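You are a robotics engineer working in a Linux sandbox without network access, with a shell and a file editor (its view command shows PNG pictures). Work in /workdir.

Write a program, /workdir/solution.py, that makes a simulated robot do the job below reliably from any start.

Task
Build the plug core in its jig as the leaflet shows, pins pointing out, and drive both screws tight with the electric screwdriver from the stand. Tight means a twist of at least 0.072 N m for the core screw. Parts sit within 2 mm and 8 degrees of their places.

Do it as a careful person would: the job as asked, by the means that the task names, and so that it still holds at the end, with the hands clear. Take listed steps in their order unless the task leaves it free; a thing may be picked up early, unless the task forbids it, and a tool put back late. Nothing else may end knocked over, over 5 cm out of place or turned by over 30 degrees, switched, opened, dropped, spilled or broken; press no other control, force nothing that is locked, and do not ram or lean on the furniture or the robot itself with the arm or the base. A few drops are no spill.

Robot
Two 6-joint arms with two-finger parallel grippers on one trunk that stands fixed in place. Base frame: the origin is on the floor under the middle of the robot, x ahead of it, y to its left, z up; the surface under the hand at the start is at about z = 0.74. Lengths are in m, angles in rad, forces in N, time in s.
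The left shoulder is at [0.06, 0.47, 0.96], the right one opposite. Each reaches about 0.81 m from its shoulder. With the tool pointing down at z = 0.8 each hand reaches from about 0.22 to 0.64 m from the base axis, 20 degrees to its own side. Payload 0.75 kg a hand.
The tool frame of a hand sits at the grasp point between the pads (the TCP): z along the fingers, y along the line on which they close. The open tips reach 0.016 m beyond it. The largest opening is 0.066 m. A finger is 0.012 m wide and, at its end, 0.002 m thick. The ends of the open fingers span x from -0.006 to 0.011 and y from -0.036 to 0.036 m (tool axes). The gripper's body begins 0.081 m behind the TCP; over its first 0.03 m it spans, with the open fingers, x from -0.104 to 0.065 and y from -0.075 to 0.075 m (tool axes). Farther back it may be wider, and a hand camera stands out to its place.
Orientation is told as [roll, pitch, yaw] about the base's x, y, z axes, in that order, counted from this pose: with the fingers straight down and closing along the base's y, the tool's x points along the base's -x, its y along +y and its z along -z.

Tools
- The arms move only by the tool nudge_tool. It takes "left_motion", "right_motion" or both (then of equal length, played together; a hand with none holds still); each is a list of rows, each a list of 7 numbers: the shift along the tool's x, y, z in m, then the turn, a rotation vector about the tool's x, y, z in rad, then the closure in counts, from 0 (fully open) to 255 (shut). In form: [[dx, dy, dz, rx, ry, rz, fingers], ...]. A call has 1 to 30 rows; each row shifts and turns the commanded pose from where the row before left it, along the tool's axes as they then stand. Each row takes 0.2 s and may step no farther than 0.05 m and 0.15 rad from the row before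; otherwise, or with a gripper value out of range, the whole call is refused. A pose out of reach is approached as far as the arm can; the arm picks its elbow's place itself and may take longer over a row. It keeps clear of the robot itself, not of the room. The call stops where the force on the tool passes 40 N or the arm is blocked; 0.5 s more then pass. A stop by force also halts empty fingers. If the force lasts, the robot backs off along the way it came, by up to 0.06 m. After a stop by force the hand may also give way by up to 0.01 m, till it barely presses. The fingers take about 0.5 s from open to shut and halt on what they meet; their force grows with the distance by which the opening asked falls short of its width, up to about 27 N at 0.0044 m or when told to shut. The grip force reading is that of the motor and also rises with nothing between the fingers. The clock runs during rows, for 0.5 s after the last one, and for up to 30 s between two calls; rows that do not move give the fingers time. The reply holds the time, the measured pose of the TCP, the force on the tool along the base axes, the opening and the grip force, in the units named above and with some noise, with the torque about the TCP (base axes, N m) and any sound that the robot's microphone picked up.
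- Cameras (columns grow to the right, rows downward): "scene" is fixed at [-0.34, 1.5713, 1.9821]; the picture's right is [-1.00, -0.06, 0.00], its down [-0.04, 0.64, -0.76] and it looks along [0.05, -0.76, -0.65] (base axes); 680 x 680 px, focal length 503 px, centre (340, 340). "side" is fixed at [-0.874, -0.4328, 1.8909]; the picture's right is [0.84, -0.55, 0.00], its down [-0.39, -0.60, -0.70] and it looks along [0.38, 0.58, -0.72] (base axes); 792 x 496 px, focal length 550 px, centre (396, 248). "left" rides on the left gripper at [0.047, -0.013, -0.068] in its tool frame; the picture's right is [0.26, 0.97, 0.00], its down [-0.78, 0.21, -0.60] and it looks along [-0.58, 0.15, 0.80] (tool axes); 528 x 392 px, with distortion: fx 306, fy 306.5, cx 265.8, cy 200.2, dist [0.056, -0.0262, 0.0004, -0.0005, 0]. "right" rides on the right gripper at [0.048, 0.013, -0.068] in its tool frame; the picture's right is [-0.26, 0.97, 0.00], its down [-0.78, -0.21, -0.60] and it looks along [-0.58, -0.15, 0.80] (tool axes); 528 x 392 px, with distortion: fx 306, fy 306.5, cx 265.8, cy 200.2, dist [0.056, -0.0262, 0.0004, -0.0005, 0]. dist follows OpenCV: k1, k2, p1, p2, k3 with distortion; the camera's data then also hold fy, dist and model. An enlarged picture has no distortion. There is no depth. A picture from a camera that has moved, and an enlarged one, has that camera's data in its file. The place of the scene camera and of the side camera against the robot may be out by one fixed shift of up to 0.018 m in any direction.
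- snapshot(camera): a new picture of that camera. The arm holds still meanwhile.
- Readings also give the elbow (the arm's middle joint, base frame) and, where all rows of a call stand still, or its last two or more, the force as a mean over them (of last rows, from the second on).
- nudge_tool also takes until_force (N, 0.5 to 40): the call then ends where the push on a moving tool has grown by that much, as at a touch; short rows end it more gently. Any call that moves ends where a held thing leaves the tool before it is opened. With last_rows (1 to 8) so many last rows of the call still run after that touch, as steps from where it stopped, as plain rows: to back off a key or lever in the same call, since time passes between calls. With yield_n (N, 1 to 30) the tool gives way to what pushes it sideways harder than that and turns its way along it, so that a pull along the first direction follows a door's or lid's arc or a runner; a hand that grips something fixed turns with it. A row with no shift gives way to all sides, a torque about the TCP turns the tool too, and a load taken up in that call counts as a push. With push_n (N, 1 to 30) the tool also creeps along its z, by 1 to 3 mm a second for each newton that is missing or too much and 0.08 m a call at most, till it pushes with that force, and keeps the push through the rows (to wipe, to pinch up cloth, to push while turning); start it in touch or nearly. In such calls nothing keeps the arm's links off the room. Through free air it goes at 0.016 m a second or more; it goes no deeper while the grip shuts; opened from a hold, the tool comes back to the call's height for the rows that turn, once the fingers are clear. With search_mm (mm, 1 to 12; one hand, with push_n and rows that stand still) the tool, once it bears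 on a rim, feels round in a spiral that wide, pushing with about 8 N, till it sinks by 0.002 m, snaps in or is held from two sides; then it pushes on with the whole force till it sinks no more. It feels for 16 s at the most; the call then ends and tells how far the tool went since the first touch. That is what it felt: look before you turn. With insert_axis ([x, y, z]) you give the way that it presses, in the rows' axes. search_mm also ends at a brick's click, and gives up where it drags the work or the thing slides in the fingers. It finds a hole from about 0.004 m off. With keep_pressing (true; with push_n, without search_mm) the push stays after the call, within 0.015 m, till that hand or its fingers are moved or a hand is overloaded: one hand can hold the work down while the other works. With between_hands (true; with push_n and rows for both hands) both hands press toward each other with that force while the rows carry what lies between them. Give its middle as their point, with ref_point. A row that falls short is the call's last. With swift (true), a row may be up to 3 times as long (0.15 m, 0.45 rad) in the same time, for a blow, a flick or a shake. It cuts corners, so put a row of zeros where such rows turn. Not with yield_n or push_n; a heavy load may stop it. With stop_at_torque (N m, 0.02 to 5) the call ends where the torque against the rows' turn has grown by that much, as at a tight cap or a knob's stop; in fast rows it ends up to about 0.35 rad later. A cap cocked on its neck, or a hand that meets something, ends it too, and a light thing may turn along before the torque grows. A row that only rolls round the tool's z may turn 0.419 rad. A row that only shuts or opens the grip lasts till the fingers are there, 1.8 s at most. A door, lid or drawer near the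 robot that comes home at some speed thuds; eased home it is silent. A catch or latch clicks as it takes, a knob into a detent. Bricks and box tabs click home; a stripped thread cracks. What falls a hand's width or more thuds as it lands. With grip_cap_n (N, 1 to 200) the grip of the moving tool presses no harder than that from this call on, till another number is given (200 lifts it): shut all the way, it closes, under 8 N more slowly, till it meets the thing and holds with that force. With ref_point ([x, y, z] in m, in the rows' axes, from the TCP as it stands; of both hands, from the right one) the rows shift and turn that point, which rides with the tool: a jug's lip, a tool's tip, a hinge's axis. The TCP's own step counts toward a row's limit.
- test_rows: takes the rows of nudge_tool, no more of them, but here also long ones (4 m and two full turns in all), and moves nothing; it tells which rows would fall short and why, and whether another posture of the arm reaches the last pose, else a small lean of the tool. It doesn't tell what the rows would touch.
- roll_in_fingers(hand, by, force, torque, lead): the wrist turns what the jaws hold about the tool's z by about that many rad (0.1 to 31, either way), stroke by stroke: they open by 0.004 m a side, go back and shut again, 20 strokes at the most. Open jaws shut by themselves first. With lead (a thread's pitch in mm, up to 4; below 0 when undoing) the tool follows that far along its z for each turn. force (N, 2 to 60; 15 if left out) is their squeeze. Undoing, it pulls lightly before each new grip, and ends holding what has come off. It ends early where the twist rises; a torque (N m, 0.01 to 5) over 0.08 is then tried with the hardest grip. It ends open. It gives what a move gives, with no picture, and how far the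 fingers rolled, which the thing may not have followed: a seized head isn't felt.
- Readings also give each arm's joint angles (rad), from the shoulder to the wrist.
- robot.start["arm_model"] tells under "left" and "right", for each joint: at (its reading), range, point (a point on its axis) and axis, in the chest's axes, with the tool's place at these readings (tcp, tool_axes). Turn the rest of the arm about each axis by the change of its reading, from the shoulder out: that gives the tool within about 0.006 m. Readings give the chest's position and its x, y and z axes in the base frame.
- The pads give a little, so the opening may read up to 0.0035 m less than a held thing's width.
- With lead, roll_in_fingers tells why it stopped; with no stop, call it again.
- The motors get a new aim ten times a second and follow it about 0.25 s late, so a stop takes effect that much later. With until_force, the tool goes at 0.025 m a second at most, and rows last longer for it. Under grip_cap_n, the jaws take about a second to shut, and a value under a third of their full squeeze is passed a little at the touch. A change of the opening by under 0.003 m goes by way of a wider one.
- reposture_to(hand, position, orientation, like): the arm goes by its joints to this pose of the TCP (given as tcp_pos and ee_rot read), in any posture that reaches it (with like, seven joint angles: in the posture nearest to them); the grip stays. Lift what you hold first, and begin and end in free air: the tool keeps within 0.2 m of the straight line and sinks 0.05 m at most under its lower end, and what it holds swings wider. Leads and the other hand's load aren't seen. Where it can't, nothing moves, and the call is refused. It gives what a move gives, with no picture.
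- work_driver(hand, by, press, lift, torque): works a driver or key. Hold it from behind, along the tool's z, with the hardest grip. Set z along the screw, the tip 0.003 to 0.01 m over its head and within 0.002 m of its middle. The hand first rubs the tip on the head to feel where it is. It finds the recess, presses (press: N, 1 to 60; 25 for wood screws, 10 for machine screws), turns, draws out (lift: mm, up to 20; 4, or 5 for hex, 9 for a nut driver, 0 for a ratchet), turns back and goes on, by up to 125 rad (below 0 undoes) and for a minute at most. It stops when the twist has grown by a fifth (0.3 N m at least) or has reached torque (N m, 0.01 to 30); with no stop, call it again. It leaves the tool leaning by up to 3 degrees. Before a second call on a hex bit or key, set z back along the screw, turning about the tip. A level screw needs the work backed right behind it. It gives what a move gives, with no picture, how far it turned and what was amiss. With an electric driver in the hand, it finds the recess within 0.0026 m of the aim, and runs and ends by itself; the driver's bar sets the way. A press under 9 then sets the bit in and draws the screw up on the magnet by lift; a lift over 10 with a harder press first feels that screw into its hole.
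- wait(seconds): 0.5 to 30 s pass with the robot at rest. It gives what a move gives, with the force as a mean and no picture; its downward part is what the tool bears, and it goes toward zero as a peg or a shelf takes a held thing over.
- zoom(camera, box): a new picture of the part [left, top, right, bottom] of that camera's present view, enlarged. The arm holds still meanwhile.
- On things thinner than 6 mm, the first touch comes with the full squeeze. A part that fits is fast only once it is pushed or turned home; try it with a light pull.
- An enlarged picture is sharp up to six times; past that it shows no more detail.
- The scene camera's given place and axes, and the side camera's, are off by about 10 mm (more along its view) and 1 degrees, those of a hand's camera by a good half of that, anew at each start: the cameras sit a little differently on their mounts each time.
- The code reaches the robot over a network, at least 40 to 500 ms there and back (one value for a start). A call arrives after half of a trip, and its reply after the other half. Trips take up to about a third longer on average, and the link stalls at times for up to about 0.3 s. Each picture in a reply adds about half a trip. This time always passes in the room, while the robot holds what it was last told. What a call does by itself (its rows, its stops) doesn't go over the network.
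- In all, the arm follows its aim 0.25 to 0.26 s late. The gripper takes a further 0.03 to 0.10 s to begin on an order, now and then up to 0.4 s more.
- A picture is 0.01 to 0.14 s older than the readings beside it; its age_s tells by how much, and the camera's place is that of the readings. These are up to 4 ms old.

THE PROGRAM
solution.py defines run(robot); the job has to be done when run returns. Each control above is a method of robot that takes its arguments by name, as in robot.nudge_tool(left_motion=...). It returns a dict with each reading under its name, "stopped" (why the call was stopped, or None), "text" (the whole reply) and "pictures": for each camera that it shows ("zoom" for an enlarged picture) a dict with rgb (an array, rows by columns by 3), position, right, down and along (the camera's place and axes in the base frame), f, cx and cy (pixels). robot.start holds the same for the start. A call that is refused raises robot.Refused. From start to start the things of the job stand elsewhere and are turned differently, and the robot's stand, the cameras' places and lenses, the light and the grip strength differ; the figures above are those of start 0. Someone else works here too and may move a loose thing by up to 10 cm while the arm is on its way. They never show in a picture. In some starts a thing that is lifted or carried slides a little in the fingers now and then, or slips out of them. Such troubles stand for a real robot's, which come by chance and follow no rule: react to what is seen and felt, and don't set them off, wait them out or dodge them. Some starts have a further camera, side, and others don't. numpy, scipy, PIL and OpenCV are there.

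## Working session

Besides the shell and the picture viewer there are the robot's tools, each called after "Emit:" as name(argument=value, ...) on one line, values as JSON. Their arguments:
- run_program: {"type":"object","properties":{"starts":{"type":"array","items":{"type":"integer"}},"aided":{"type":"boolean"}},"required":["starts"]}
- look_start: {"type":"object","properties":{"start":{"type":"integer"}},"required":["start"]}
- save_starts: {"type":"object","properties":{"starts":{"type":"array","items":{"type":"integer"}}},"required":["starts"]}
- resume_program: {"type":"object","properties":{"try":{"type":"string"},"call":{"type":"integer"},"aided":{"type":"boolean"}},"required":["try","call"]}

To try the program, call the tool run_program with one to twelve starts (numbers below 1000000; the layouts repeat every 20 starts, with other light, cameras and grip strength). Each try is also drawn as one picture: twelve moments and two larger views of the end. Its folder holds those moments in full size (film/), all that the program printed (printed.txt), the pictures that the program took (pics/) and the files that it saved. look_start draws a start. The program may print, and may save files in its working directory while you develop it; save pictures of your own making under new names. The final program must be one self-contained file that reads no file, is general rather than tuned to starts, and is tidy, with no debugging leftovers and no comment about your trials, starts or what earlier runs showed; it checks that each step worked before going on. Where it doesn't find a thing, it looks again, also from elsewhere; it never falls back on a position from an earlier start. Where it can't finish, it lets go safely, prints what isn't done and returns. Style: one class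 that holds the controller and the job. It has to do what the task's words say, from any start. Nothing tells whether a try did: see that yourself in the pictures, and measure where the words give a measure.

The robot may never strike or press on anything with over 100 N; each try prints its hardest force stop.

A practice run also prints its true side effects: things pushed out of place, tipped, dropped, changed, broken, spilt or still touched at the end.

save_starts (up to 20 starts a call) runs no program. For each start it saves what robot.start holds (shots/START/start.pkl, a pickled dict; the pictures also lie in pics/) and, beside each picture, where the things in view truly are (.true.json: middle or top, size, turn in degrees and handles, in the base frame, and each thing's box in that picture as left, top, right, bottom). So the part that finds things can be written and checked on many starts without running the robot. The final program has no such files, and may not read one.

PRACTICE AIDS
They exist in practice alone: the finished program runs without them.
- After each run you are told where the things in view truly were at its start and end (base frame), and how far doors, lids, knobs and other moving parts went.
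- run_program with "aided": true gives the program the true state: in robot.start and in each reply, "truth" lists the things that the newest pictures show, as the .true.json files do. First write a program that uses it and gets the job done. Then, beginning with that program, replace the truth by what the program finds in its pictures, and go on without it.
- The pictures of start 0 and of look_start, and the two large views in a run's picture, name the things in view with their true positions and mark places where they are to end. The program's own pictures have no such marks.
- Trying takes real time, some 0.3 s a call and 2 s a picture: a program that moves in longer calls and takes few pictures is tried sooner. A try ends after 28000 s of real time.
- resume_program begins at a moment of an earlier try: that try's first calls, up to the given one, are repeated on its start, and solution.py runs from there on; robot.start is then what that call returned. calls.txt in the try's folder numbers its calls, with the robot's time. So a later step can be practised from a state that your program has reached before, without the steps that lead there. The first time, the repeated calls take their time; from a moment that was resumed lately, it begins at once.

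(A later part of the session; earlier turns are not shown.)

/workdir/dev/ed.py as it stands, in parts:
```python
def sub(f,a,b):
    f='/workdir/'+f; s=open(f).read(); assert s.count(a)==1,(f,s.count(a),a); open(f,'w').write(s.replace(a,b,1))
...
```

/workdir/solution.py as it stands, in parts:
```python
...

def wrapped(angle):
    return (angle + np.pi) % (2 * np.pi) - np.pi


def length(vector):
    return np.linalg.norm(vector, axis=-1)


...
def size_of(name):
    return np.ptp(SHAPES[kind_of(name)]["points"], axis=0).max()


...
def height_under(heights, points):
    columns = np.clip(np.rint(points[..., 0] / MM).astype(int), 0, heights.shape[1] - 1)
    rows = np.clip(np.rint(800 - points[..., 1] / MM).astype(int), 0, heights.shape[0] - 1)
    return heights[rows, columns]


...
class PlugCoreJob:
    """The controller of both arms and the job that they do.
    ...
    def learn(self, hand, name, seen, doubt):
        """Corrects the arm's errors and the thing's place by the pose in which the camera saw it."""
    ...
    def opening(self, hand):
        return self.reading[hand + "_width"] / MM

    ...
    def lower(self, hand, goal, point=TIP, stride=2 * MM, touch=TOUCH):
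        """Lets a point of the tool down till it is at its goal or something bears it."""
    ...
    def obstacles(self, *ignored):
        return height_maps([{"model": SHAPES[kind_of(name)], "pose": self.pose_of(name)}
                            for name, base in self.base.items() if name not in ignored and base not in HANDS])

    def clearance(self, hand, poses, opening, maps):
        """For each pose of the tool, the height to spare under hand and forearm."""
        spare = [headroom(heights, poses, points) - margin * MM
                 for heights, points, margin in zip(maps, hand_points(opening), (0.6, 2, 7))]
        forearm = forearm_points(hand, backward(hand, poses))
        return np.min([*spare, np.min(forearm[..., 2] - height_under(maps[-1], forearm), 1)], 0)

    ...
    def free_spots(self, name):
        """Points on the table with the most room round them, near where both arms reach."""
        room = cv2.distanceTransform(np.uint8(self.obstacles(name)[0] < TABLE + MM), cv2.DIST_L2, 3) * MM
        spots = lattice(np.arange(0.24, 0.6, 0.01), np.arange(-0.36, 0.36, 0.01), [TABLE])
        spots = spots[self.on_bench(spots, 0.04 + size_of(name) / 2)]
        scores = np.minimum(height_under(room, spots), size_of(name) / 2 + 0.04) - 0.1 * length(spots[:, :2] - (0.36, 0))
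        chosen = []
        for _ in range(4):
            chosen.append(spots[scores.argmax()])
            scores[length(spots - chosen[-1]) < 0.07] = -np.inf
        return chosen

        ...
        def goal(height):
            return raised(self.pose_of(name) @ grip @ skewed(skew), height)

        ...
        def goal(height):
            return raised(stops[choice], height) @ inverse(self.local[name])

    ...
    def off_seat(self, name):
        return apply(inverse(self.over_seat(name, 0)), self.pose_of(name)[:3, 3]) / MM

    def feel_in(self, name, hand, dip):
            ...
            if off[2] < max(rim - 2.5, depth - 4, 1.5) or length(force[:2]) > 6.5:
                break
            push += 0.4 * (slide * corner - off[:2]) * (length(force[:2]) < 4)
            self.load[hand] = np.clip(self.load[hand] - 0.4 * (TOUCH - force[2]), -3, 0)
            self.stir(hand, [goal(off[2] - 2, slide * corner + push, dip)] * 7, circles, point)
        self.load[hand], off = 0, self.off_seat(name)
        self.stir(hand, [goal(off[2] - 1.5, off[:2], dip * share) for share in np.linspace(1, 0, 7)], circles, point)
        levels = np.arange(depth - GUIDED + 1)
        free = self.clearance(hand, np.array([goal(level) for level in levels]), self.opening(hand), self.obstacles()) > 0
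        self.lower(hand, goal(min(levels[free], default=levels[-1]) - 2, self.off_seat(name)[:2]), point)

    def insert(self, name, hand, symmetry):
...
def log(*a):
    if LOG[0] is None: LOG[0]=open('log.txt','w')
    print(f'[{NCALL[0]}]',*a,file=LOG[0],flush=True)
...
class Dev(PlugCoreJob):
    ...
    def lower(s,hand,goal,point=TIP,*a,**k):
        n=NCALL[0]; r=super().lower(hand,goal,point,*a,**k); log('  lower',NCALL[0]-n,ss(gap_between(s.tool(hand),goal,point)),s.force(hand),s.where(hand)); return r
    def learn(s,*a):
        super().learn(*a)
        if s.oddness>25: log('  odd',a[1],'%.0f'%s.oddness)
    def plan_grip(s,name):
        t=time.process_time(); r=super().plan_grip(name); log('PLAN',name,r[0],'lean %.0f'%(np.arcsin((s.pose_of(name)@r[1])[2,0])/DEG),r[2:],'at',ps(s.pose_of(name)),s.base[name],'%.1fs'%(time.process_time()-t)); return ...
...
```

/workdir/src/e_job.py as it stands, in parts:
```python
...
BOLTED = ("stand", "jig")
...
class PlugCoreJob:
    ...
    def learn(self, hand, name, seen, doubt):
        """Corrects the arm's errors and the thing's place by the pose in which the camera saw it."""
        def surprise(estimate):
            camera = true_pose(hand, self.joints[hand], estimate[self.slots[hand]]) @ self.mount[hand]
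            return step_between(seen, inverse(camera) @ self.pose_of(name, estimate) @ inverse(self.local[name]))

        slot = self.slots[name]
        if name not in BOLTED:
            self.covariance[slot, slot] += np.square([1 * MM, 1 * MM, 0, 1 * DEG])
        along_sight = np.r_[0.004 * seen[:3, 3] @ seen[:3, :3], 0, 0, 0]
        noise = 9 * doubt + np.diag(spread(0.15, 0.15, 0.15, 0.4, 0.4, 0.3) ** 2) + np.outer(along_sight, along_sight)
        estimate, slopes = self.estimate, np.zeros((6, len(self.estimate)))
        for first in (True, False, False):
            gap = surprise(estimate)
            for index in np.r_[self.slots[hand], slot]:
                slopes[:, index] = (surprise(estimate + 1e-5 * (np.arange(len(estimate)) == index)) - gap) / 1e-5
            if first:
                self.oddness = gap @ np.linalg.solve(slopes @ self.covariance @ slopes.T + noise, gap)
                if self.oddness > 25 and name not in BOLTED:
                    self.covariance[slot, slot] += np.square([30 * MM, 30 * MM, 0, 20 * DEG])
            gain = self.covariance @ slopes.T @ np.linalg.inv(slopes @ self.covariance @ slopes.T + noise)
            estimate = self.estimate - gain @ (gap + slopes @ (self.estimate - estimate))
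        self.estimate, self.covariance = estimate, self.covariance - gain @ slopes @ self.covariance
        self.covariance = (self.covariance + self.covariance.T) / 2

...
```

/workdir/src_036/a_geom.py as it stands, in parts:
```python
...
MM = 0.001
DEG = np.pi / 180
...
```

```bash
cd /workdir && grep -vE "approach|travel|stir" runs/040_start35/log.txt | cut -c1-200 | head -70
```

```text
[788] STEP return_driver
[788] CHECKPOINT return_driver t=1139
[788] STEP settle_core
[791]   study r jig 0.91/1212 (0.0 -0.1 0.1 | -0.1 0.1 0.1) shell 0.48/549 (3.0 0.9 0.0 | -0.0 -0.0 -2.2) cover 0.85/918 (2.3 -0.1 3.4 | 2.8 -9.8 -15.2) carrier 0.43/385 (0.2 -0.2 -0.0 | 0.0 0.0 0.8) 
[791]  SITS cover False
[796]   study l jig 0.96/1037 (1.2 0.3 -0.6 | -0.2 -0.1 0.2) shell 0.63/469 (2.8 -1.3 0.0 | 0.0 -0.0 -0.9) cover 0.85/878 (2.0 0.4 5.4 | 1.7 -11.1 -16.5) carrier 0.60/35 (-0.2 0.4 0.0 | -0.0 -0.0 0.3)
[796]  SITS cover False
[801]   study r jig 0.97/1000 (0.0 0.4 -0.1 | -0.1 0.0 0.2) shell 0.41/389 (1.7 0.1 -0.0 | 0.0 0.0 -4.5) cover 0.45/963 (1.3 0.0 -0.6 | 1.7 2.9 3.4) carrier 0.28/300 (0.0 -0.5 -0.0 | 0.0 0.0 0.6) firs
[801]  SITS cover False
[806]   study l jig 0.98/1122 (0.6 0.0 0.6 | -0.1 0.0 -0.0) shell 0.62/379 (2.9 -0.4 0.0 | 0.0 0.0 -2.7) cover 0.81/860 (1.5 0.3 5.3 | 1.1 -9.1 -5.0) first screw 0.97/145 (0.1 -0.2 1.4 | 0.0 0.0 -0.0)
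[806]  SITS cover False
[806] STEP fit core
[807]   study l jig 0.92/1452 (-0.0 0.1 0.0 | -0.1 0.1 -0.1) core 0.54/1441 (1.4 -0.4 0.9 | 0.4 1.2 -6.4)
[807]  SITS core False
[812]   study r jig 0.85/1387 (0.3 -0.1 0.1 | -0.0 -0.0 0.0) core 0.39/1860 (1.1 1.5 -2.9 | -3.8 -2.3 -2.4)
[812]  SITS core False
[817]   study l jig 0.93/1085 (0.2 -0.3 -0.3 | -0.1 -0.1 0.1) core 0.47/1686 (0.2 0.4 3.2 | 1.0 -1.7 -8.3)
[817]  SITS core False
[822]   study r jig 0.88/1240 (0.3 0.3 -0.0 | -0.1 0.1 0.1) core 0.48/1983 (0.4 0.8 0.4 | 1.3 -9.2 -7.7)
[822]  SITS core False
[824]   study r tray 0.90/463 (-0.1 4.0 -2.0 | 0.9 0.9 -0.0)
[824]   study r jig 0.86/917 (-0.0 0.3 -0.2 | -0.0 -0.0 0.2)
[825]   recognise r core [472.37 -22.42] True core 0.90/1545 (-0.4 4.8 0.2 | -10.2 -3.5 -17.3) 1.1s
[825] PLAN core right lean 14 (np.int64(50), 0) at (470.7 -12.5 754.9 | 3.7 -10.0 -107.6) jig 0.2s
[829]   study r jig 0.77/1262 (0.1 -0.6 -0.1 | 0.2 -0.0 -0.1) core 0.89/1050 (-1.2 -0.4 -0.7 | 0.3 -3.6 0.3)
[832]   study r jig 0.71/1217 (0.1 1.3 0.5 | -0.3 -0.5 -0.6) core 0.91/1525 (-1.0 0.9 0.0 | 0.7 1.5 -0.7)
[842]   lower 5 (0.7 1.0 -0.6 | 0.7 -0.9 0.0) [1.3 1.2 1.2] 
[844]   pinch core 50 49.4
[850]   study r jig 0.97/630 (-0.4 -0.5 -1.1 | 0.0 -0.0 -0.1) core 0.95/1261 (-0.8 -0.3 -0.4 | -0.9 -0.8 1.1)
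[850]   held True (-1.8 2.4 38.3 | 1.0 -0.5 -0.9)
[853]   study r jig 0.91/930 (0.6 -0.3 -0.1 | 0.0 -0.1 -0.2) core 0.97/1321 (0.1 0.1 -0.3 | -0.6 0.5 0.1)
[853]   held True (-1.2 0.7 17.3 | 2.1 2.3 -0.1)
[853]  FEEL core [ 1. -1.]
[859]   lower 2 (0.2 0.5 -0.6 | 0.5 -0.3 -0.0) [-1.  -1.2 -0.1] (-0.6 0.9 8.4 | 1.2 1.0 0.0)
[862]   lower 3 (-1.9 -0.8 -2.4 | 0.0 0.1 0.2) [-0.1 -0.8  3.2] (-1.7 2.8 8.2 | 1.6 1.5 -0.2)
[862]   lower 0 (-2.1 -0.9 -4.4 | 0.0 0.1 0.2) [-0.1 -0.8  3.2] (-1.7 2.8 8.2 | 1.6 1.5 -0.2)
[862]   lower 0 (0.0 -0.0 -7.2 | 0.0 0.1 0.2) [-0.1 -0.8  3.2] (-1.7 2.8 8.2 | 1.6 1.5 -0.2)
[866]   lower 1 (-0.4 -0.3 -2.5 | -0.1 0.2 -0.1) [-4.  -4.9  3.7] (-0.2 -0.9 1.5 | 0.2 0.1 0.1)
[876]   study r jig 0.94/1357 (-0.1 0.0 -0.0 | -0.0 -0.1 0.0) core 0.79/1960 (-0.6 1.1 -1.0 | 1.4 -0.0 -1.6)
[876]  SITS core True
[876] TRUTH [('e shell', 470, -15, 758, -90.0, 0), ('e cover', 470, -14, 768, -90.0, 0), ('carrier', 470, -45, 764, -90.0, 0), ('e screw', 486, -10, 769, -11.0, 0), ('e screw', 453, -10, 769, -27.0, 0
[876] CHECKPOINT fit t=1346
[876] CHECKPOINT settle_core t=1346
[876] STEP is_seen_seated first screw
[877]   study r jig 0.94/1015 (-0.2 -0.1 0.4 | -0.0 0.1 0.1) shell 0.90/386 (0.3 0.2 0.0 | 0.0 0.0 -0.7) carrier 0.88/335 (0.4 1.5 0.0 | 0.0 -0.0 2.3) cover 0.89/933 (-0.2 -0.3 0.0 | 0.0 0.0 0.8) firs
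[877]  SITS first screw True
[877] CHECKPOINT is_seen_seated t=1346
[877] STEP is_seen_seated second screw
[878]   study r jig 0.96/1400 (0.0 0.0 -0.1 | 0.1 -0.1 -0.0) shell 0.88/493 (0.3 0.4 0.0 | 0.0 0.0 -0.5) carrier 0.93/320 (0.4 1.4 0.0 | 0.0 0.0 2.3) cover 0.88/822 (-0.2 -0.4 0.0 | 0.0 0.0 1.0) first
[878]  SITS second screw True
[878] CHECKPOINT is_seen_seated t=1346
[878] STEP free_hands
[880] CHECKPOINT free_hands t=1358
```

View /workdir/runs/040_start35/film.png

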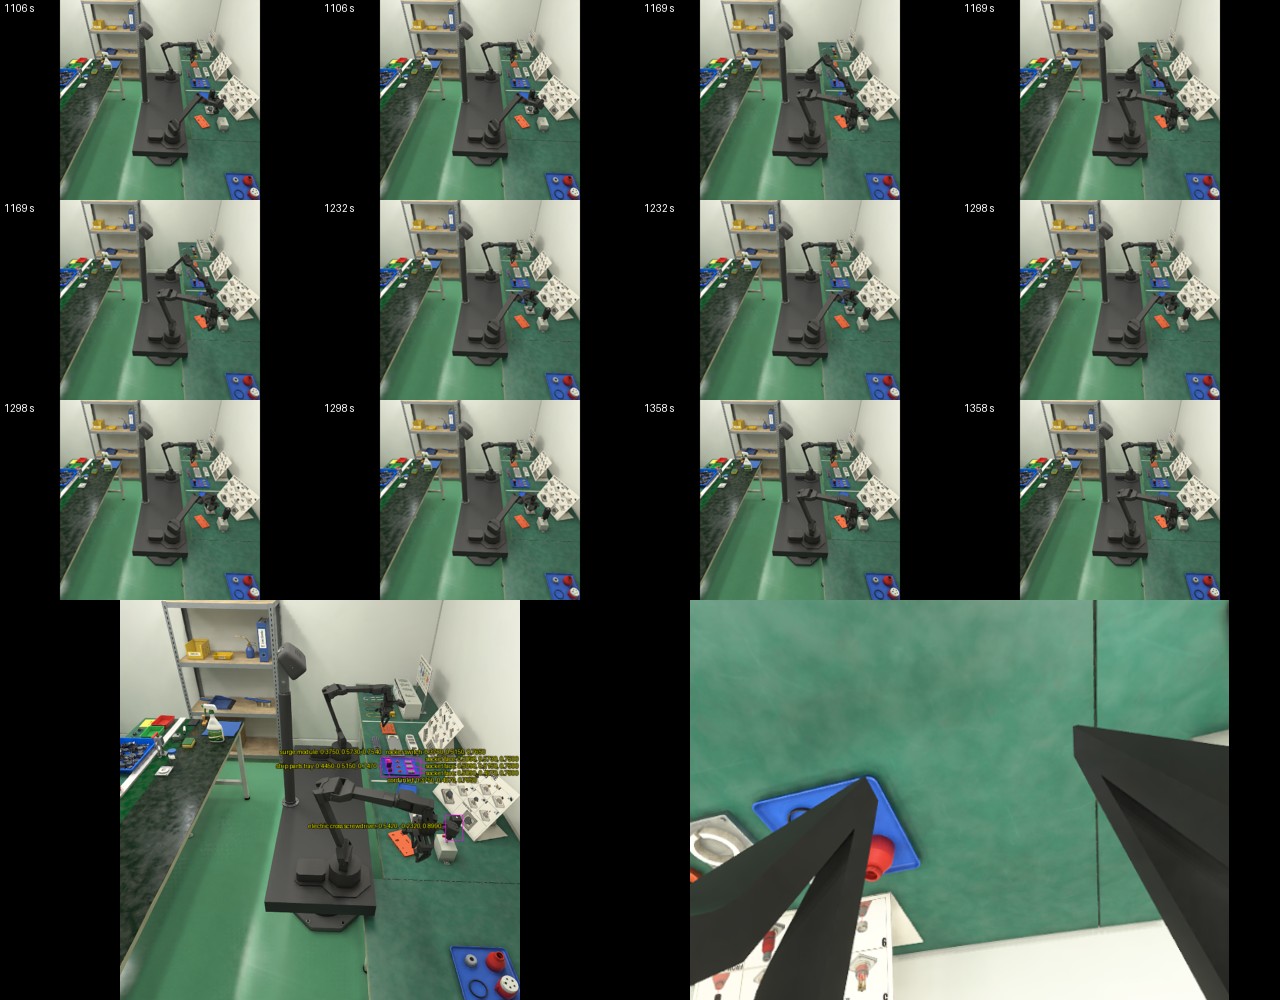

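Emit:
resume_program(try="036_start40", call=729, aided=true)

```text
start 40: the program ran to its end; ended at 1363 s after 151 calls; force stops 0; side effects: none; picture: runs/041_start40/film.png
truly, at the start (base frame, m): core shell middle [0.313, 0.408, 0.75], turned -3.0 degrees; core cover middle [0.378, 0.303, 0.752], turned 104.0 degrees; contact fork middle [0.329, 0.112, 0.752], turned -96.0 degrees; contact fork middle [0.323, 0.061, 0.752], turned -96.0 degrees; divider middle [0.318, 0.007, 0.752], turned -96.0 degrees; thermal cutout middle [0.321, 0.194, 0.748], turned -8.0 degrees; prong carrier middle [0.281, 0.078, 0.752], turned -96.0 degrees; core screw middle [0.276, 0.033, 0.755], turned -96.0 degrees; core screw middle [0.273, 0.001, 0.755], turned -96.0 degrees; core parts holder middle [0.301, 0.063, 0.745], turned -96.0 degrees; electric cross screwdriver middle [0.489, -0.08, 0.899], turned -90.0 degrees; way bar (green end pushed in: it drives in; red: o middle [0.484, -0.08, 0.848], slid to 0.005 (shut -0.005, open 0.005); electric cross screwdriver shaft middle [0.49, -0.08, 0.795], turned to 0.0 degrees (shut 0.0, open 360.0); shell tray middle [0.345, 0.354, 0.747], turned -74.0 degrees; cord inlet middle [0.325, 0.607, 0.755], turned -90.0 degrees; safety shutter middle [0.39, 0.607, 0.75], turned -90.0 degrees
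truly, at the end (base frame, m): core shell middle [0.42, 0.135, 0.758], turned -90.0 degrees; core cover middle [0.42, 0.136, 0.768], turned -90.0 degrees; thermal cutout middle [0.42, 0.154, 0.764], turned -91.0 degrees; prong carrier middle [0.42, 0.104, 0.764], turned -90.0 degrees; core screw middle [0.437, 0.14, 0.769], turned 28.0 degrees; core screw middle [0.404, 0.14, 0.769], turned 21.0 degrees; cord inlet middle [0.325, 0.607, 0.755], turned -90.0 degrees; rocker switch middle [0.325, 0.665, 0.765], turned -90.0 degrees; safety shutter middle [0.39, 0.607, 0.75], turned -90.0 degrees; safety shutter middle [0.39, 0.665, 0.75], turned -90.0 degrees; socket face middle [0.459, 0.607, 0.75], turned -90.0 degrees; strip parts tray middle [0.395, 0.665, 0.747], turned -90.0 degrees; surge module middle [0.325, 0.723, 0.754], turned -90.0 degrees; shell tray middle [0.345, 0.354, 0.747], turned -74.0 degrees; socket face middle [0.459, 0.665, 0.75], turned -90.0 degrees; safety shutter middle [0.39, 0.723, 0.75], turned -90.0 degrees
truly, parts that move: way bar (green end pushed in: it drives in; red: o slides from -5 (shut) to 5 (open) mm: 5 at the start, 5 to 5 on the way, 5 at the end; electric cross screwdriver shaft turns from 0 (shut) to 360 (open) degrees: 0 at the start, -11134.9 to 0 on the way, -11134.9 at the end
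{'holder': None, 'stand': None, 'driver': 'stand', 'tray': None, 'jig': None, 'shell': 'jig', 'cover': 'shell', 'leaflet': None, 'first fork': 'shell', 'second fork': 'shell', 'divider': 'shell', 'carrier': 'shell', 'first screw': 'cover', 'second screw': 'cover', 'cutout': 'shell'} 0
[True, True]
```

```bash
cd /workdir && grep -E "MISHAP|SITS|PUT|FEEL|recognise|PLAN" runs/041_start40/log.txt | cut -c1-150; cat src/c_vision.py
```

```text
[733]  SITS cover False
[735]  SITS cover False
[737]  SITS cover False
[739]  SITS cover False
[741]  SITS cover False
[742]  SITS core False
[744]  SITS core False
[746]  SITS core False
[748]  SITS core False
[750]   recognise l core [331.64 141.57] False  0.2s
[751]   recognise l core [467.06 -35.19] False core 0.35/706 (3.4 9.0 -1.9 | 2.6 0.8 -3.4) 3.3s
[753]   recognise l core [288.09 146.08] False  0.2s
[754]   recognise l core [421.06 117.95] True core 0.77/1395 (-7.4 8.4 -1.9 | -5.5 5.8 10.5) 1.2s
[754] PLAN core left lean -7 (np.int64(50), 0) at (419.2 132.5 753.6 | -3.8 -6.5 -94.4) jig 0.2s
[786] PUT DOWN core
[816]   recognise r core [404.62   5.51] True core 0.84/1319 (-4.8 -1.8 0.7 | 0.6 0.5 -15.7) 1.1s
[816] PLAN core left lean 12 (np.int64(50), 0) at (401.5 -2.5 739.5 | 0.0 0.0 89.2) None 0.2s
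[851]  FEEL core [ 1. -1.]
[875]  SITS core False
[877]  SITS core True
[878]  SITS first screw True
[879]  SITS second screw True
# ---------------------------------------------------------------- pictures

NEAR = 0.01


def project(picture, points):
    """Pixels of points given in the camera's frame."""
    return points[..., :2] / np.maximum(points[..., 2:], 1e-4) * picture["f"] + picture["centre"]


def sight_lines(picture, pixels):
    flat = (np.asarray(pixels, float) - picture["centre"]) / picture["f"]
    return np.concatenate([flat, np.ones_like(flat[..., :1])], -1)


def as_picture(reply):
    return {"rgb": reply["rgb"].astype(np.float32), "f": reply["f"],
            "centre": np.array([reply["cx"], reply["cy"]]) - 0.5}


def shrunk(picture, factor):
    rgb = cv2.resize(picture["rgb"], None, fx=1 / factor, fy=1 / factor, interpolation=cv2.INTER_AREA)
    return dict(picture, rgb=rgb, f=picture["f"] / factor, centre=(picture["centre"] + 0.5) / factor - 0.5)


def sample(image, pixels, mode=cv2.INTER_LINEAR):
    grid = np.asarray(pixels, np.float32).reshape(len(pixels), -1, 2)
    values = cv2.remap(image, grid, None, mode, borderMode=cv2.BORDER_REPLICATE)
    return values.reshape(np.shape(pixels)[:-1] + image.shape[2:])


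def in_front(loop):
    """The part of a polygon that lies in front of the camera."""
    kept = []
    for a, b in zip(loop, np.roll(loop, -1, 0)):
        if a[2] >= NEAR:
            kept.append(a)
        if (a[2] >= NEAR) != (b[2] >= NEAR):
            kept.append(a + (b - a) * (NEAR - a[2]) / (b[2] - a[2]))
    return np.array(kept).reshape(-1, 3)


def render(picture, bodies, ground):
    """Flat colours, inverse depth and body number at each pixel, for bodies posed in the camera's frame."""
    height, width = picture["rgb"].shape[:2]
    nearness = np.zeros((height, width), np.float32)
    face_at = np.zeros((height, width), np.int32)
    colours, owners = [ground], [-1]
    across = ((np.arange(width) - picture["centre"][0]) / picture["f"]).astype(np.float32)
    down = ((np.arange(height) - picture["centre"][1]) / picture["f"]).astype(np.float32)
    for number, body in enumerate(bodies):
        model, pose = body["model"], body["pose"]
        points = apply(pose, model["points"])
        pixels = project(picture, points)
        normals = model["normal"] @ pose[:3, :3].T
        offsets = np.sum(normals * apply(pose, model["centre"]), 1)
        cut = points[:, 2].min() < NEAR
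        if not cut and (np.any(pixels.max(0) < 0) or np.any(pixels.min(0) > (width, height))):
            continue
        for face in np.flatnonzero(offsets < -1e-6):
            loops = [project(picture, in_front(points[s])) if cut else pixels[s] for s in model["loops"][face]]
            if not len(loops[0]):
                continue
            x0, y0 = np.maximum(loops[0].min(0), 0).astype(int)
            x1, y1 = np.minimum(loops[0].max(0) + 2, (width, height)).astype(int)
            if x0 >= x1 or y0 >= y1:
                continue
            mask = np.zeros((y1 - y0, x1 - x0), np.uint8)
            cv2.fillPoly(mask, [((p - (x0, y0)) * 16).astype(np.int32) for p in loops if len(p)], 1, shift=4)
            a, b, c = (normals[face] / offsets[face]).tolist()
            depths = np.maximum(points[model["loops"][face][0], 2], NEAR)
            plane = np.clip(a * across[x0:x1] + (b * down[y0:y1, None] + c), 1 / depths.max(), 1 / depths.min())
            nearer = (mask > 0) & (plane > nearness[y0:y1, x0:x1])
            nearness[y0:y1, x0:x1][nearer] = plane[nearer]
            face_at[y0:y1, x0:x1][nearer] = len(colours)
            colours.append(model["colour"][face])
            owners.append(number)
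    return np.array(colours, np.float32)[face_at], nearness, np.array(owners, np.float32)[face_at]


def visible_edges(picture, body, drawing, spacing=5.0):
    """Points on the body's edges that should show, with the change of colour expected across each."""
    colours, nearness, _ = drawing
    model, pose = body["model"], body["pose"]
    start, end = apply(pose, model["start"]), apply(pose, model["end"])
    facing = [np.sum(model[side] @ pose[:3, :3].T * (start + end), 1) < 0 for side in ("one side", "other side")]
    sharp = np.sum(model["one side"] * model["other side"], 1) < 0.75
    shown = (facing[0] != facing[1]) | (facing[0] & facing[1] & sharp)
    lengths = np.minimum(length(project(picture, end) - project(picture, start)), 600) * shown
    ends = np.cumsum(lengths)
    along = np.arange(spacing / 2, ends[-1], spacing)
    edge = np.searchsorted(ends, along)
    share = ((ends[edge] - along) / lengths[edge])[:, None]
    local = model["start"][edge] * share + model["end"][edge] * (1 - share)
    points = apply(pose, local)
    pixels = project(picture, points)
    tangent = unit(project(picture, points + 0.01 * (end - start)[edge]) - pixels)
    normal = tangent[:, ::-1] * (1, -1)
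    found = {"local": local, "pixel": pixels, "normal": normal, "trust": model["trust"][edge],
             "change": np.zeros_like(local)}
    if not len(local):
        return found
    sides = pixels[:, None] + normal[:, None] * np.array([-1.6, 1.6])[:, None]
    colour = sample(colours, sides, cv2.INTER_NEAREST)
    change = colour[:, 1] - colour[:, 0]
    nearest = 1 / np.maximum(sample(nearness, sides, cv2.INTER_NEAREST).min(1), 1e-3)
    keep = (length(change) > 0.15 * length(colour.mean(1)) + 6) & (points[:, 2] > NEAR)
    keep &= points[:, 2] < nearest * (1 + 3 / picture["f"]) + 0.5 * MM
    keep &= np.all((pixels > 3) & (pixels < np.array(colours.shape[1::-1]) - 4), 1)
    if "known" in picture:
        keep &= sample(picture["known"]["edges"], project(picture["known"], points)) < 0.5
    found["change"] = unit(change)
    return {key: value[keep] for key, value in found.items()}


def edge_candidates(picture, edges, reach):
    """For each edge point the offsets (pixels along its normal) and strengths of the likeliest edges."""
    offsets = np.arange(-reach - 2, reach + 3)
    normal = edges["normal"][:, None]
    line = edges["pixel"][:, None] + normal * offsets[:, None]
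    profile = sum(sample(picture["rgb"], line + k * normal[..., ::-1] * (1, -1)) for k in (-2, -1, 0, 1, 2)) / 5
    slope = profile[:, 2:] - profile[:, :-2]
    rise = np.einsum("nkc,nc->nk", slope, edges["change"])
    before, here, after = rise[:, :-2], rise[:, 1:-1], rise[:, 2:]
    contrast = np.maximum(here, 0) ** 2 / (length(slope[:, 1:-1]) + 1) / (length(profile[:, 2:-2]) + 60)
    strength = np.where((here > before) & (here >= after), contrast ** 2 / (contrast ** 2 + 0.06 ** 2), 0)
    place = offsets[2:-2] + 0.5 * (after - before) / np.maximum(2 * here - before - after, 1e-6)
    best = np.argsort(-strength, 1)[:, :4]
    return np.clip(np.take_along_axis(place, best, 1), -99, 99), np.take_along_axis(strength, best, 1)


def edge_jacobian(picture, points, normal, pose):
    """How far edge points move along their normals (pixels) per step of the pose that carries them."""
    pull = np.c_[normal, -np.sum(normal * points[:, :2], 1) / points[:, 2]] * picture["f"] / points[:, 2:]
    return np.hstack([pull @ pose[:3, :3], np.cross(points - pose[:3, 3], pull) @ pose[:3, :3]])


def refine(picture, bodies, groups, ground, reaches=(10, 4)):
    """Fits bodies to the picture's edges, moving them in place.

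    A group has a `pose` (camera frame), the `spread` by which that may be off and the `step` taken
    so far; it carries all bodies that list it in their `groups`, and all groups that list it too.
    Each fitted body gets `match`, the share of its edges found, and `shown`, their length in pixels.
    """
    names = list(groups)
    stiffness = np.concatenate([groups[name]["spread"] for name in names]) ** -2.0
    fitted = [body for body in bodies if body.get("fitted", body["groups"])]
    for reach in reaches:
        drawing = render(picture, bodies, ground)
        parts = []
        for number, body in enumerate(fitted):
            edges = body["edges"] = visible_edges(picture, body, drawing)
            body["match"], body["shown"] = 0.0, 5.0 * edges["trust"].sum()
            if len(edges["trust"]):
                points = apply(body["pose"], edges["local"])
                rows = [edge_jacobian(picture, points, edges["normal"], groups[name]["pose"])
                        * (name in body["groups"]) for name in names]
                parts.append((np.hstack(rows), *edge_candidates(picture, edges, reach), edges["trust"],
                              np.full(len(points), number)))
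        if not parts:
            return
        rows, places, strengths, trust, owner = map(np.concatenate, zip(*parts))
        taken = np.concatenate([groups[name]["step"] for name in names])
        step = np.zeros(len(taken))
        for width in np.geomspace(0.6 * reach, max(0.9, 0.15 * reach), 12):
            odds = strengths * np.exp(-0.5 * ((places - (rows @ step)[:, None]) / width) ** 2)
            total = odds.sum(1) + 1e-9
            weight = trust * total / (total + 0.15) / 1.5 ** 2
            normal = rows.T @ (rows * weight[:, None]) + np.diag(stiffness)
            step = np.linalg.solve(normal, rows.T @ (weight * (odds * places).sum(1) / total) - stiffness * taken)
        hit = np.minimum(1, 3 * strengths * np.exp(-0.5 * ((places - (rows @ step)[:, None]) / 1.3) ** 2)).max(1)
        for number in np.unique(owner):
            fitted[number]["match"] = np.average(hit[owner == number], weights=trust[owner == number])
        covariance = np.linalg.inv(normal)
        for k, name in enumerate(names):
            groups[name]["doubt"] = covariance[6 * k:6 * k + 6, 6 * k:6 * k + 6]
            move_group(bodies, groups, name, step[6 * k:6 * k + 6])


def move_group(bodies, groups, name, step):
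    group = groups[name]
    axes, pivot = group["pose"][:3, :3], group["pose"][:3, 3]
    change = frame(turn(axes @ step[3:]), pivot + axes @ step[:3]) @ frame(None, -pivot)
    group["step"] = group["step"] + step
    for item in [*bodies, *groups.values()]:
        if item is group or name in item.get("groups", ()):
            item["pose"] = change @ item["pose"]


def restart_group(bodies, groups, name, step):
    """Moves a group and takes its new pose for the likeliest."""
    move_group(bodies, groups, name, step)
    groups[name]["step"] = np.zeros(6)


def slopes_of(picture, margin):
    """Colour gradients (rows by columns by 6), evened out for contrast, with a blank margin round them."""
    rgb = cv2.GaussianBlur(picture["rgb"], (0, 0), 0.8)
    slopes = np.concatenate([cv2.Sobel(rgb, -1, 1, 0), cv2.Sobel(rgb, -1, 0, 1)], 2)
    slopes /= (length(slopes) + 0.25 * (length(rgb) + 60))[..., None]
    return np.pad(slopes, ((margin, margin), (margin, margin), (0, 0)))


def best_shift(picture, bodies, groups, name, ground, reach, trials=((0, 0, 0, 0, 0, 0),)):
    """Slides a group over the picture by up to `reach` pixels, after each trial step.

    Returns how well its edges fit at best, and the step that brings it there.
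    """
    drawing = render(picture, bodies, ground)
    members = [(body["pose"], visible_edges(picture, body, drawing, 2.0))
               for body in bodies if name in body["groups"] and body.get("fitted", True)]
    points = np.vstack([apply(pose, edges["local"]) for pose, edges in members])
    if len(points) < 8:
        return 0.0, np.zeros(6)
    few = slice(None, None, 1 + len(points) // 300)
    normal, change, trust = (np.concatenate([edges[key] for _, edges in members])[few]
                             for key in ("normal", "change", "trust"))
    wanted = (normal[:, :, None] * change[:, None, :]).reshape(-1, 6).astype(np.float32)
    slopes = slopes_of(picture, reach)
    pose, size = groups[name]["pose"], 2 * reach + 1
    offsets = np.stack(np.meshgrid(np.arange(size), np.arange(size)), -1) - reach
    best = (-1.0, None)
    for trial in trials:
        tried = moved(pose, np.array(trial, float))
        there = apply(tried @ inverse(pose), points[few])
        pixels = np.clip(np.rint(project(picture, there)).astype(int), 0, np.array(picture["rgb"].shape[1::-1]) - 1)
        votes = sum(weight * np.maximum(slopes[y:y + size, x:x + size] @ want, 0) ** 2
                    for (x, y), want, weight in zip(pixels, wanted, trust.tolist())) / trust.sum()
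        votes = votes * (1 - 0.12 * (length(offsets) / reach) ** 2)
        if votes.max() > best[0]:
            middle = there.mean(0)
            sight = sight_lines(picture, project(picture, middle) + offsets.reshape(-1, 2)[votes.argmax()])
            best = (float(votes.max()), step_between(pose, shifted(tried, sight * middle[2] - middle)))
    return best


def copies(bodies, groups):
    return [dict(body) for body in bodies], {name: dict(group) for name, group in groups.items()}


def evidence(bodies):
    """The length of edges found, less a penalty for those missed, in pixels."""
    return sum(body["shown"] * (body["match"] - 0.5) for body in bodies if body["fitted"])


def track(picture, bodies, groups):
    """The bodies and groups fitted to the picture; a group that fits badly is sought farther off."""
    def settled(scene):
        refine(shrunk(picture, 2), *scene, GREEN, (8, 4))
        refine(picture, *scene, GREEN, (5, 3))
        return scene

    best = settled(copies(bodies, groups))
    small = shrunk(picture, 3)
    for number, name in enumerate(groups):
        if all(body["match"] > 0.85 for body in best[0] if body["name"] == name):
            continue
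        scene = copies(*best) if number else copies(bodies, groups)
        move_group(*scene, name, -scene[1][name]["step"])
        doubt, distance = groups[name]["spread"], length(groups[name]["pose"][:3, 3])
        reach = int(np.clip(3 * doubt[:3].max() / distance * small["f"], 3, 60))
        trials = np.pad(lattice(*[(0, -1.5 * angle, 1.5 * angle) if angle > 0.6 * doubt[3:].max() else (0,)
                                  for angle in doubt[3:]]), ((0, 0), (3, 0)))
        move_group(*scene, name, best_shift(small, *scene, name, GREEN, reach, trials)[1])
        best = max(best, settled(scene), key=lambda fit: evidence(fit[0]))
    return best


def colour_masks(picture):
    """Where the picture shows each colour of the job, judged against the green of the table."""
    def shades(rgb):
        return cv2.split(cv2.cvtColor(rgb, cv2.COLOR_RGB2HSV))

    rgb = cv2.GaussianBlur(picture["rgb"], (0, 0), 0.7)
    hue, depth, value = shades(rgb)
    table = (abs(hue - 155) < 35) & (depth > 0.2) & (value > 45)
    if table.mean() > 0.03:
        hue, depth, value = shades(rgb * np.float32(GREEN / np.median(rgb[table], 0)))
    return {"green": (abs(hue - 155) < 25) & (depth > 0.22) & (value > 55),
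            "blue": (abs(hue - 222) < 22) & (depth > 0.45) & (value > 70),
            "orange": (abs(hue - 15) < 13) & (depth > 0.45) & (value > 110),
            "red": (abs(hue - 180) > 167) & (depth > 0.45) & (value > 90),
            "brass": (abs(hue - 60) < 33) & (depth > 0.3) & (value > 70),
            "pale": (depth < 0.2) & (value > 145),
            "grey": (depth < np.where(abs(hue - 222) < 30, 0.42, 0.2)) & (value < 190),
            "black": (depth < 0.35) & (value < 70)}


def edge_field(rgb):
    """At each pixel the strength of the edge, as a vector at twice its angle."""
    across, down = np.split(slopes_of({"rgb": rgb}, 0), 2, -1)
    return np.stack([np.sum(across ** 2 - down ** 2, -1), np.sum(2 * across * down, -1)], -1)


def outline_fits(picture, votes, model, poses, reach):
    """Slides the model's outline in each pose over a map of votes; the poses so found, best first.

    Where the edges of known things are marked in the picture, all its other edges vote too.
    """
    def cut(image):
        return cv2.warpAffine(cv2.GaussianBlur(image, (0, 0), 0.4 / scale), np.c_[np.eye(2) * scale, slack - corner],
                              (56 + 2 * slack,) * 2)

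    middle = model["points"].mean(0)
    centre = apply(poses[0], middle)
    scale = 22 * centre[2] / picture["f"] / length(model["points"] - middle).max()
    slack = int(reach / centre[2] * picture["f"] * scale) + 1
    corner = project(picture, centre) * scale - 28
    window = {"rgb": np.zeros((56, 56, 3)), "f": picture["f"] * scale, "centre": picture["centre"] * scale - corner}
    clues = cut(votes)
    if "known" in picture:
        clues = np.dstack([clues, edge_field(cut(picture["rgb"])) * cut(1 - picture["known"]["edges"])[..., None]])
    fits = []
    for pose in poses:
        colours, _, outline = render(window, [{"model": model, "pose": pose}], BLUE)
        pattern = (outline + 1) / max(np.sum(outline + 1), 1)
        if "known" in picture:
            pattern = np.dstack([0.12 * (outline + 1), edge_field(colours)])
            pattern /= 10 * length(pattern.ravel()) + 1
        _, score, _, place = cv2.minMaxLoc(cv2.matchTemplate(clues, pattern, cv2.TM_CCORR))
        shift = (np.array(place) - slack) * centre[2] / window["f"]
        fits.append((score, shifted(pose, np.r_[shift, 0])))
    return sorted(fits, key=lambda fit: -fit[0])


def fit_to_looks(looks, model, pose, doubt):
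    """Fits one thing to pictures from several places; returns its pose and its body in each of them."""
    middle = apply(pose, model["points"].mean(0))
    weights, pulls, found = np.zeros((6, 6)), np.zeros(6), []
    for look in looks:
        to_camera = inverse(look["camera"])
        pivot = facing(apply(to_camera, middle))
        body = {"name": "sought", "model": model, "pose": to_camera @ pose, "groups": ["sought"], "fitted": True}
        bodies, groups = track(look, [*look["bodies"], body],
                               {"sought": {"pose": pivot, "spread": doubt, "step": np.zeros(6)}})
        axes = np.kron(np.eye(2), (look["camera"] @ pivot)[:3, :3])
        weight = axes / spread(1, 1, 8, 3, 3, 1) ** 2 * (0.01 + bodies[-1]["match"] ** 4)
        weights, pulls = weights + weight @ axes.T, pulls + weight @ groups["sought"]["step"]
        found.append(bodies[-1])
    step = np.linalg.solve(weights, pulls)
    return frame(turn(step[3:]), middle + step[:3]) @ frame(None, -middle) @ pose, found


def fit_small_hold(picture, bodies, groups, name, firmness):
    """The body of a part that may have slid and swung between the pads, and whether it shows clearly.

    A glossy face may have any colour, so only where edges run counts. `firmness` is the share by which
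    a swung part must fit better.
    """
    small, pivot = shrunk(picture, 2), groups[name]["pose"]
    body = next(body for body in bodies if body["name"] == name)
    reach = int(8 * MM / pivot[2, 3] * small["f"])
    edges = np.pad(edge_field(small["rgb"]), ((reach, reach), (reach, reach), (0, 0)))
    pixels = project(small, pivot[:3, 3]) + np.stack(np.meshgrid(*[np.arange(-reach, reach + 1)] * 2), -1)
    slides = apply(inverse(pivot), sight_lines(small, pixels) * pivot[2, 3]) * (1, 1, 0)
    painted, fits = dict(body["model"], colour=255 * abs(body["model"]["normal"])), []
    for swing in 12 * np.sinh(np.linspace(-2.2, 2.2, 19)) * DEG:
        pose = pivot @ frame(about_y(swing)) @ inverse(pivot) @ body["pose"]
        colours, _, owners = render(small, [bodies[0], {"model": painted, "pose": pose}], GREEN)
        drawn = edge_field(colours) * (cv2.dilate(np.uint8(owners == 0), np.ones((5, 5))) == 0)[..., None]
        found = cv2.matchTemplate(edges, drawn, cv2.TM_CCORR) * (abs(slides[..., 1]) < 0.8 * MM)
        gain = (found.max() - 0.08 * np.sum(drawn ** 2)) * (1 - firmness * np.tanh(abs(swing) / (10 * DEG)))
        step = np.r_[slides.reshape(-1, 3)[found.argmax()], 0, swing, 0]
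        fits.append((gain, found.max() / (np.sum(drawn ** 2) + 1), step))
    _, clarity, step = max(fits, key=lambda fit: fit[0])
    restart_group(bodies, groups, name, step)
    refine(picture, bodies, groups, GREEN, (3,))
    return body, clarity > 0.25


def fit_large_hold(picture, bodies, groups, name):
    """The body of a large thing that may have slid and swung between the pads, fitted from many beginnings."""
    small, fits = shrunk(picture, 3), []
    for slide, depth, swing in lattice((0, -5, 5), (0, -5, 5) if name == "driver" else (0,), (0, -7, 7, -16, 16)):
        scene, movable = copies(bodies, groups)
        restart_group(scene, movable, name, spread(slide, 0, depth, 0, swing, 0))
        refine(small, [body for body in scene if body["name"] in ("fingers", name)], movable, GREEN, (8, 5, 3))
        fits.append((scene, movable))
    fits = [track(picture, *fit)[0] for fit in sorted(fits, key=lambda fit: -evidence(fit[0]))[:4]]
    return next(body for body in max(fits, key=evidence) if body["name"] == name)
```

```bash
cd /workdir/dev && python - <<'E'
from ed import *
sub(E_ if False else "/workdir/src/e_job.py","""            if first:
                self.oddness = gap @ np.linalg.solve(slopes @ self.covariance @ slopes.T + noise, gap)
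                if self.oddness > 25 and name not in BOLTED:
                    self.covariance[slot, slot] += np.square([30 * MM, 30 * MM, 0, 20 * DEG])
""","""            was_moved = gap @ np.linalg.solve(slopes @ self.covariance @ slopes.T + noise, gap) > 25
            if first and was_moved and name not in BOLTED:
                self.covariance[slot, slot] += np.square([30 * MM, 30 * MM, 0, 20 * DEG])
""")
E
cat ed.py; cd ..; awk 'length>120{print FILENAME": "FNR": "length}' src/*.py; cat src/*.py > /tmp/all.py; python - <<'E'
import ast,re,collections
src=open('/tmp/all.py').read(); t=ast.parse(src)
names=[]
for n in ast.walk(t):
    if isinstance(n,(ast.FunctionDef,ast.ClassDef)): names.append(n.name)
for n in t.body:
    if isinstance(n,ast.Assign):
        for x in ast.walk(n.targets[0]):
            if isinstance(x,ast.Name): names.append(x.id)
for n in names:
    c=len(re.findall(r'\b'+n+r'\b',src))
    if c<2: print('unused',n)
print([k for k,v in collections.Counter(names).items() if v>1])
E
python -m pyflakes /tmp/all.py 2>&1 | head
```

```text
def sub(f,a,b):
    f='/workdir/'+f; s=open(f).read(); assert s.count(a)==1,(f,s.count(a),a); open(f,'w').write(s.replace(a,b,1))
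def span(f,a,b,new):
    f='/workdir/'+f; s=open(f).read(); assert s.count(a)==1,(f,s.count(a),a); i=s.index(a); k=s.index(b,i+1) if b else len(s); open(f,'w').write(s[:i]+new+s[k:])
A,B,C,D,E,F,G,H='src/a_geom.py src/b_shapes.py src/c_vision.py src/d_arm.py src/e_job.py src/f_handle.py src/g_drive.py dev/harness.py'.split()
src/f_handle.py: 191: 121
src/f_handle.py: 379: 122
unused wrapped
unused PlugCoreJob
unused __init__
['goal', 'SEATS']
python3.13: No module named pyflakesTraceback (most recent call last):
  File "<stdin>", line 2, in <module>
  File "/workdir/dev/ed.py", line 2, in sub
    f='/workdir/'+f; s=open(f).read(); assert s.count(a)==1,(f,s.count(a),a); open(f,'w').write(s.replace(a,b,1))
                       ~~~~^^^
FileNotFoundError: [Errno 2] No such file or directory: '/workdir//workdir/src/e_job.py'
```

```bash
cd /workdir/dev && python - <<'X'
from ed import *
sub(E,"""            if first:
                self.oddness = gap @ np.linalg.solve(slopes @ self.covariance @ slopes.T + noise, gap)
                if self.oddness > 25 and name not in BOLTED:
                    self.covariance[slot, slot] += np.square([30 * MM, 30 * MM, 0, 20 * DEG])
""","""            was_moved = first and gap @ np.linalg.solve(slopes @ self.covariance @ slopes.T + noise, gap) > 25
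            if was_moved and name not in BOLTED:
                self.covariance[slot, slot] += np.square([30 * MM, 30 * MM, 0, 20 * DEG])
""")
sub(A,"""def wrapped(angle):
    return (angle + np.pi) % (2 * np.pi) - np.pi


""","")
sub(H,"""    def learn(s,*a):
        super().learn(*a)
        if s.oddness>25: log('  odd',a[1],'%.0f'%s.oddness)
""","")
sub(F,"""        scores = np.minimum(height_under(room, spots), size_of(name) / 2 + 0.04) - 0.1 * length(spots[:, :2] - (0.36, 0))
""","""        wanted = size_of(name) / 2 + 0.04
        scores = np.minimum(height_under(room, spots), wanted) - 0.1 * length(spots[:, :2] - (0.36, 0))
""")
sub(F,"""        free = self.clearance(hand, np.array([goal(level) for level in levels]), self.opening(hand), self.obstacles()) > 0
        self.lower(hand, goal(min(levels[free], default=levels[-1]) - 2, self.off_seat(name)[:2]), point)
""","""        room = self.clearance(hand, np.array([goal(level) for level in levels]), self.opening(hand), self.obstacles())
        self.lower(hand, goal(min(levels[room > 0], default=levels[-1]) - 2, self.off_seat(name)[:2]), point)
""")
X
cd /workdir; cat > src/z_run.py <<'X'

def run(robot):
    PlugCoreJob(robot).run()
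X
./mk && tail -8 solution.py && ./mk drop
```

```text
        undone += ["the core is out of its jig"] * ("core" in self.large_parts)
        undone += ["the driver is not back in its stand"] * (not self.driver_is_away())
        print("Not done: " + "; ".join(undone) if undone else "The plug core is built and both screws are tight.")



def run(robot):
    PlugCoreJob(robot).run()
```

```bash
cd /workdir && printf 'def run(robot):\n    PlugCoreJob(robot).run()\n' > src/z_run.py && tail -c 150 src/g_drive.py | od -c | tail -3; ./mk && tail -6 solution.py && ./mk drop
```

```text
0000200   s   c   r   e   w   s       a   r   e       t   i   g   h   t
0000220   .   "   )  \n  \n  \n
0000226
        undone += ["the driver is not back in its stand"] * (not self.driver_is_away())
        print("Not done: " + "; ".join(undone) if undone else "The plug core is built and both screws are tight.")


def run(robot):
    PlugCoreJob(robot).run()
```

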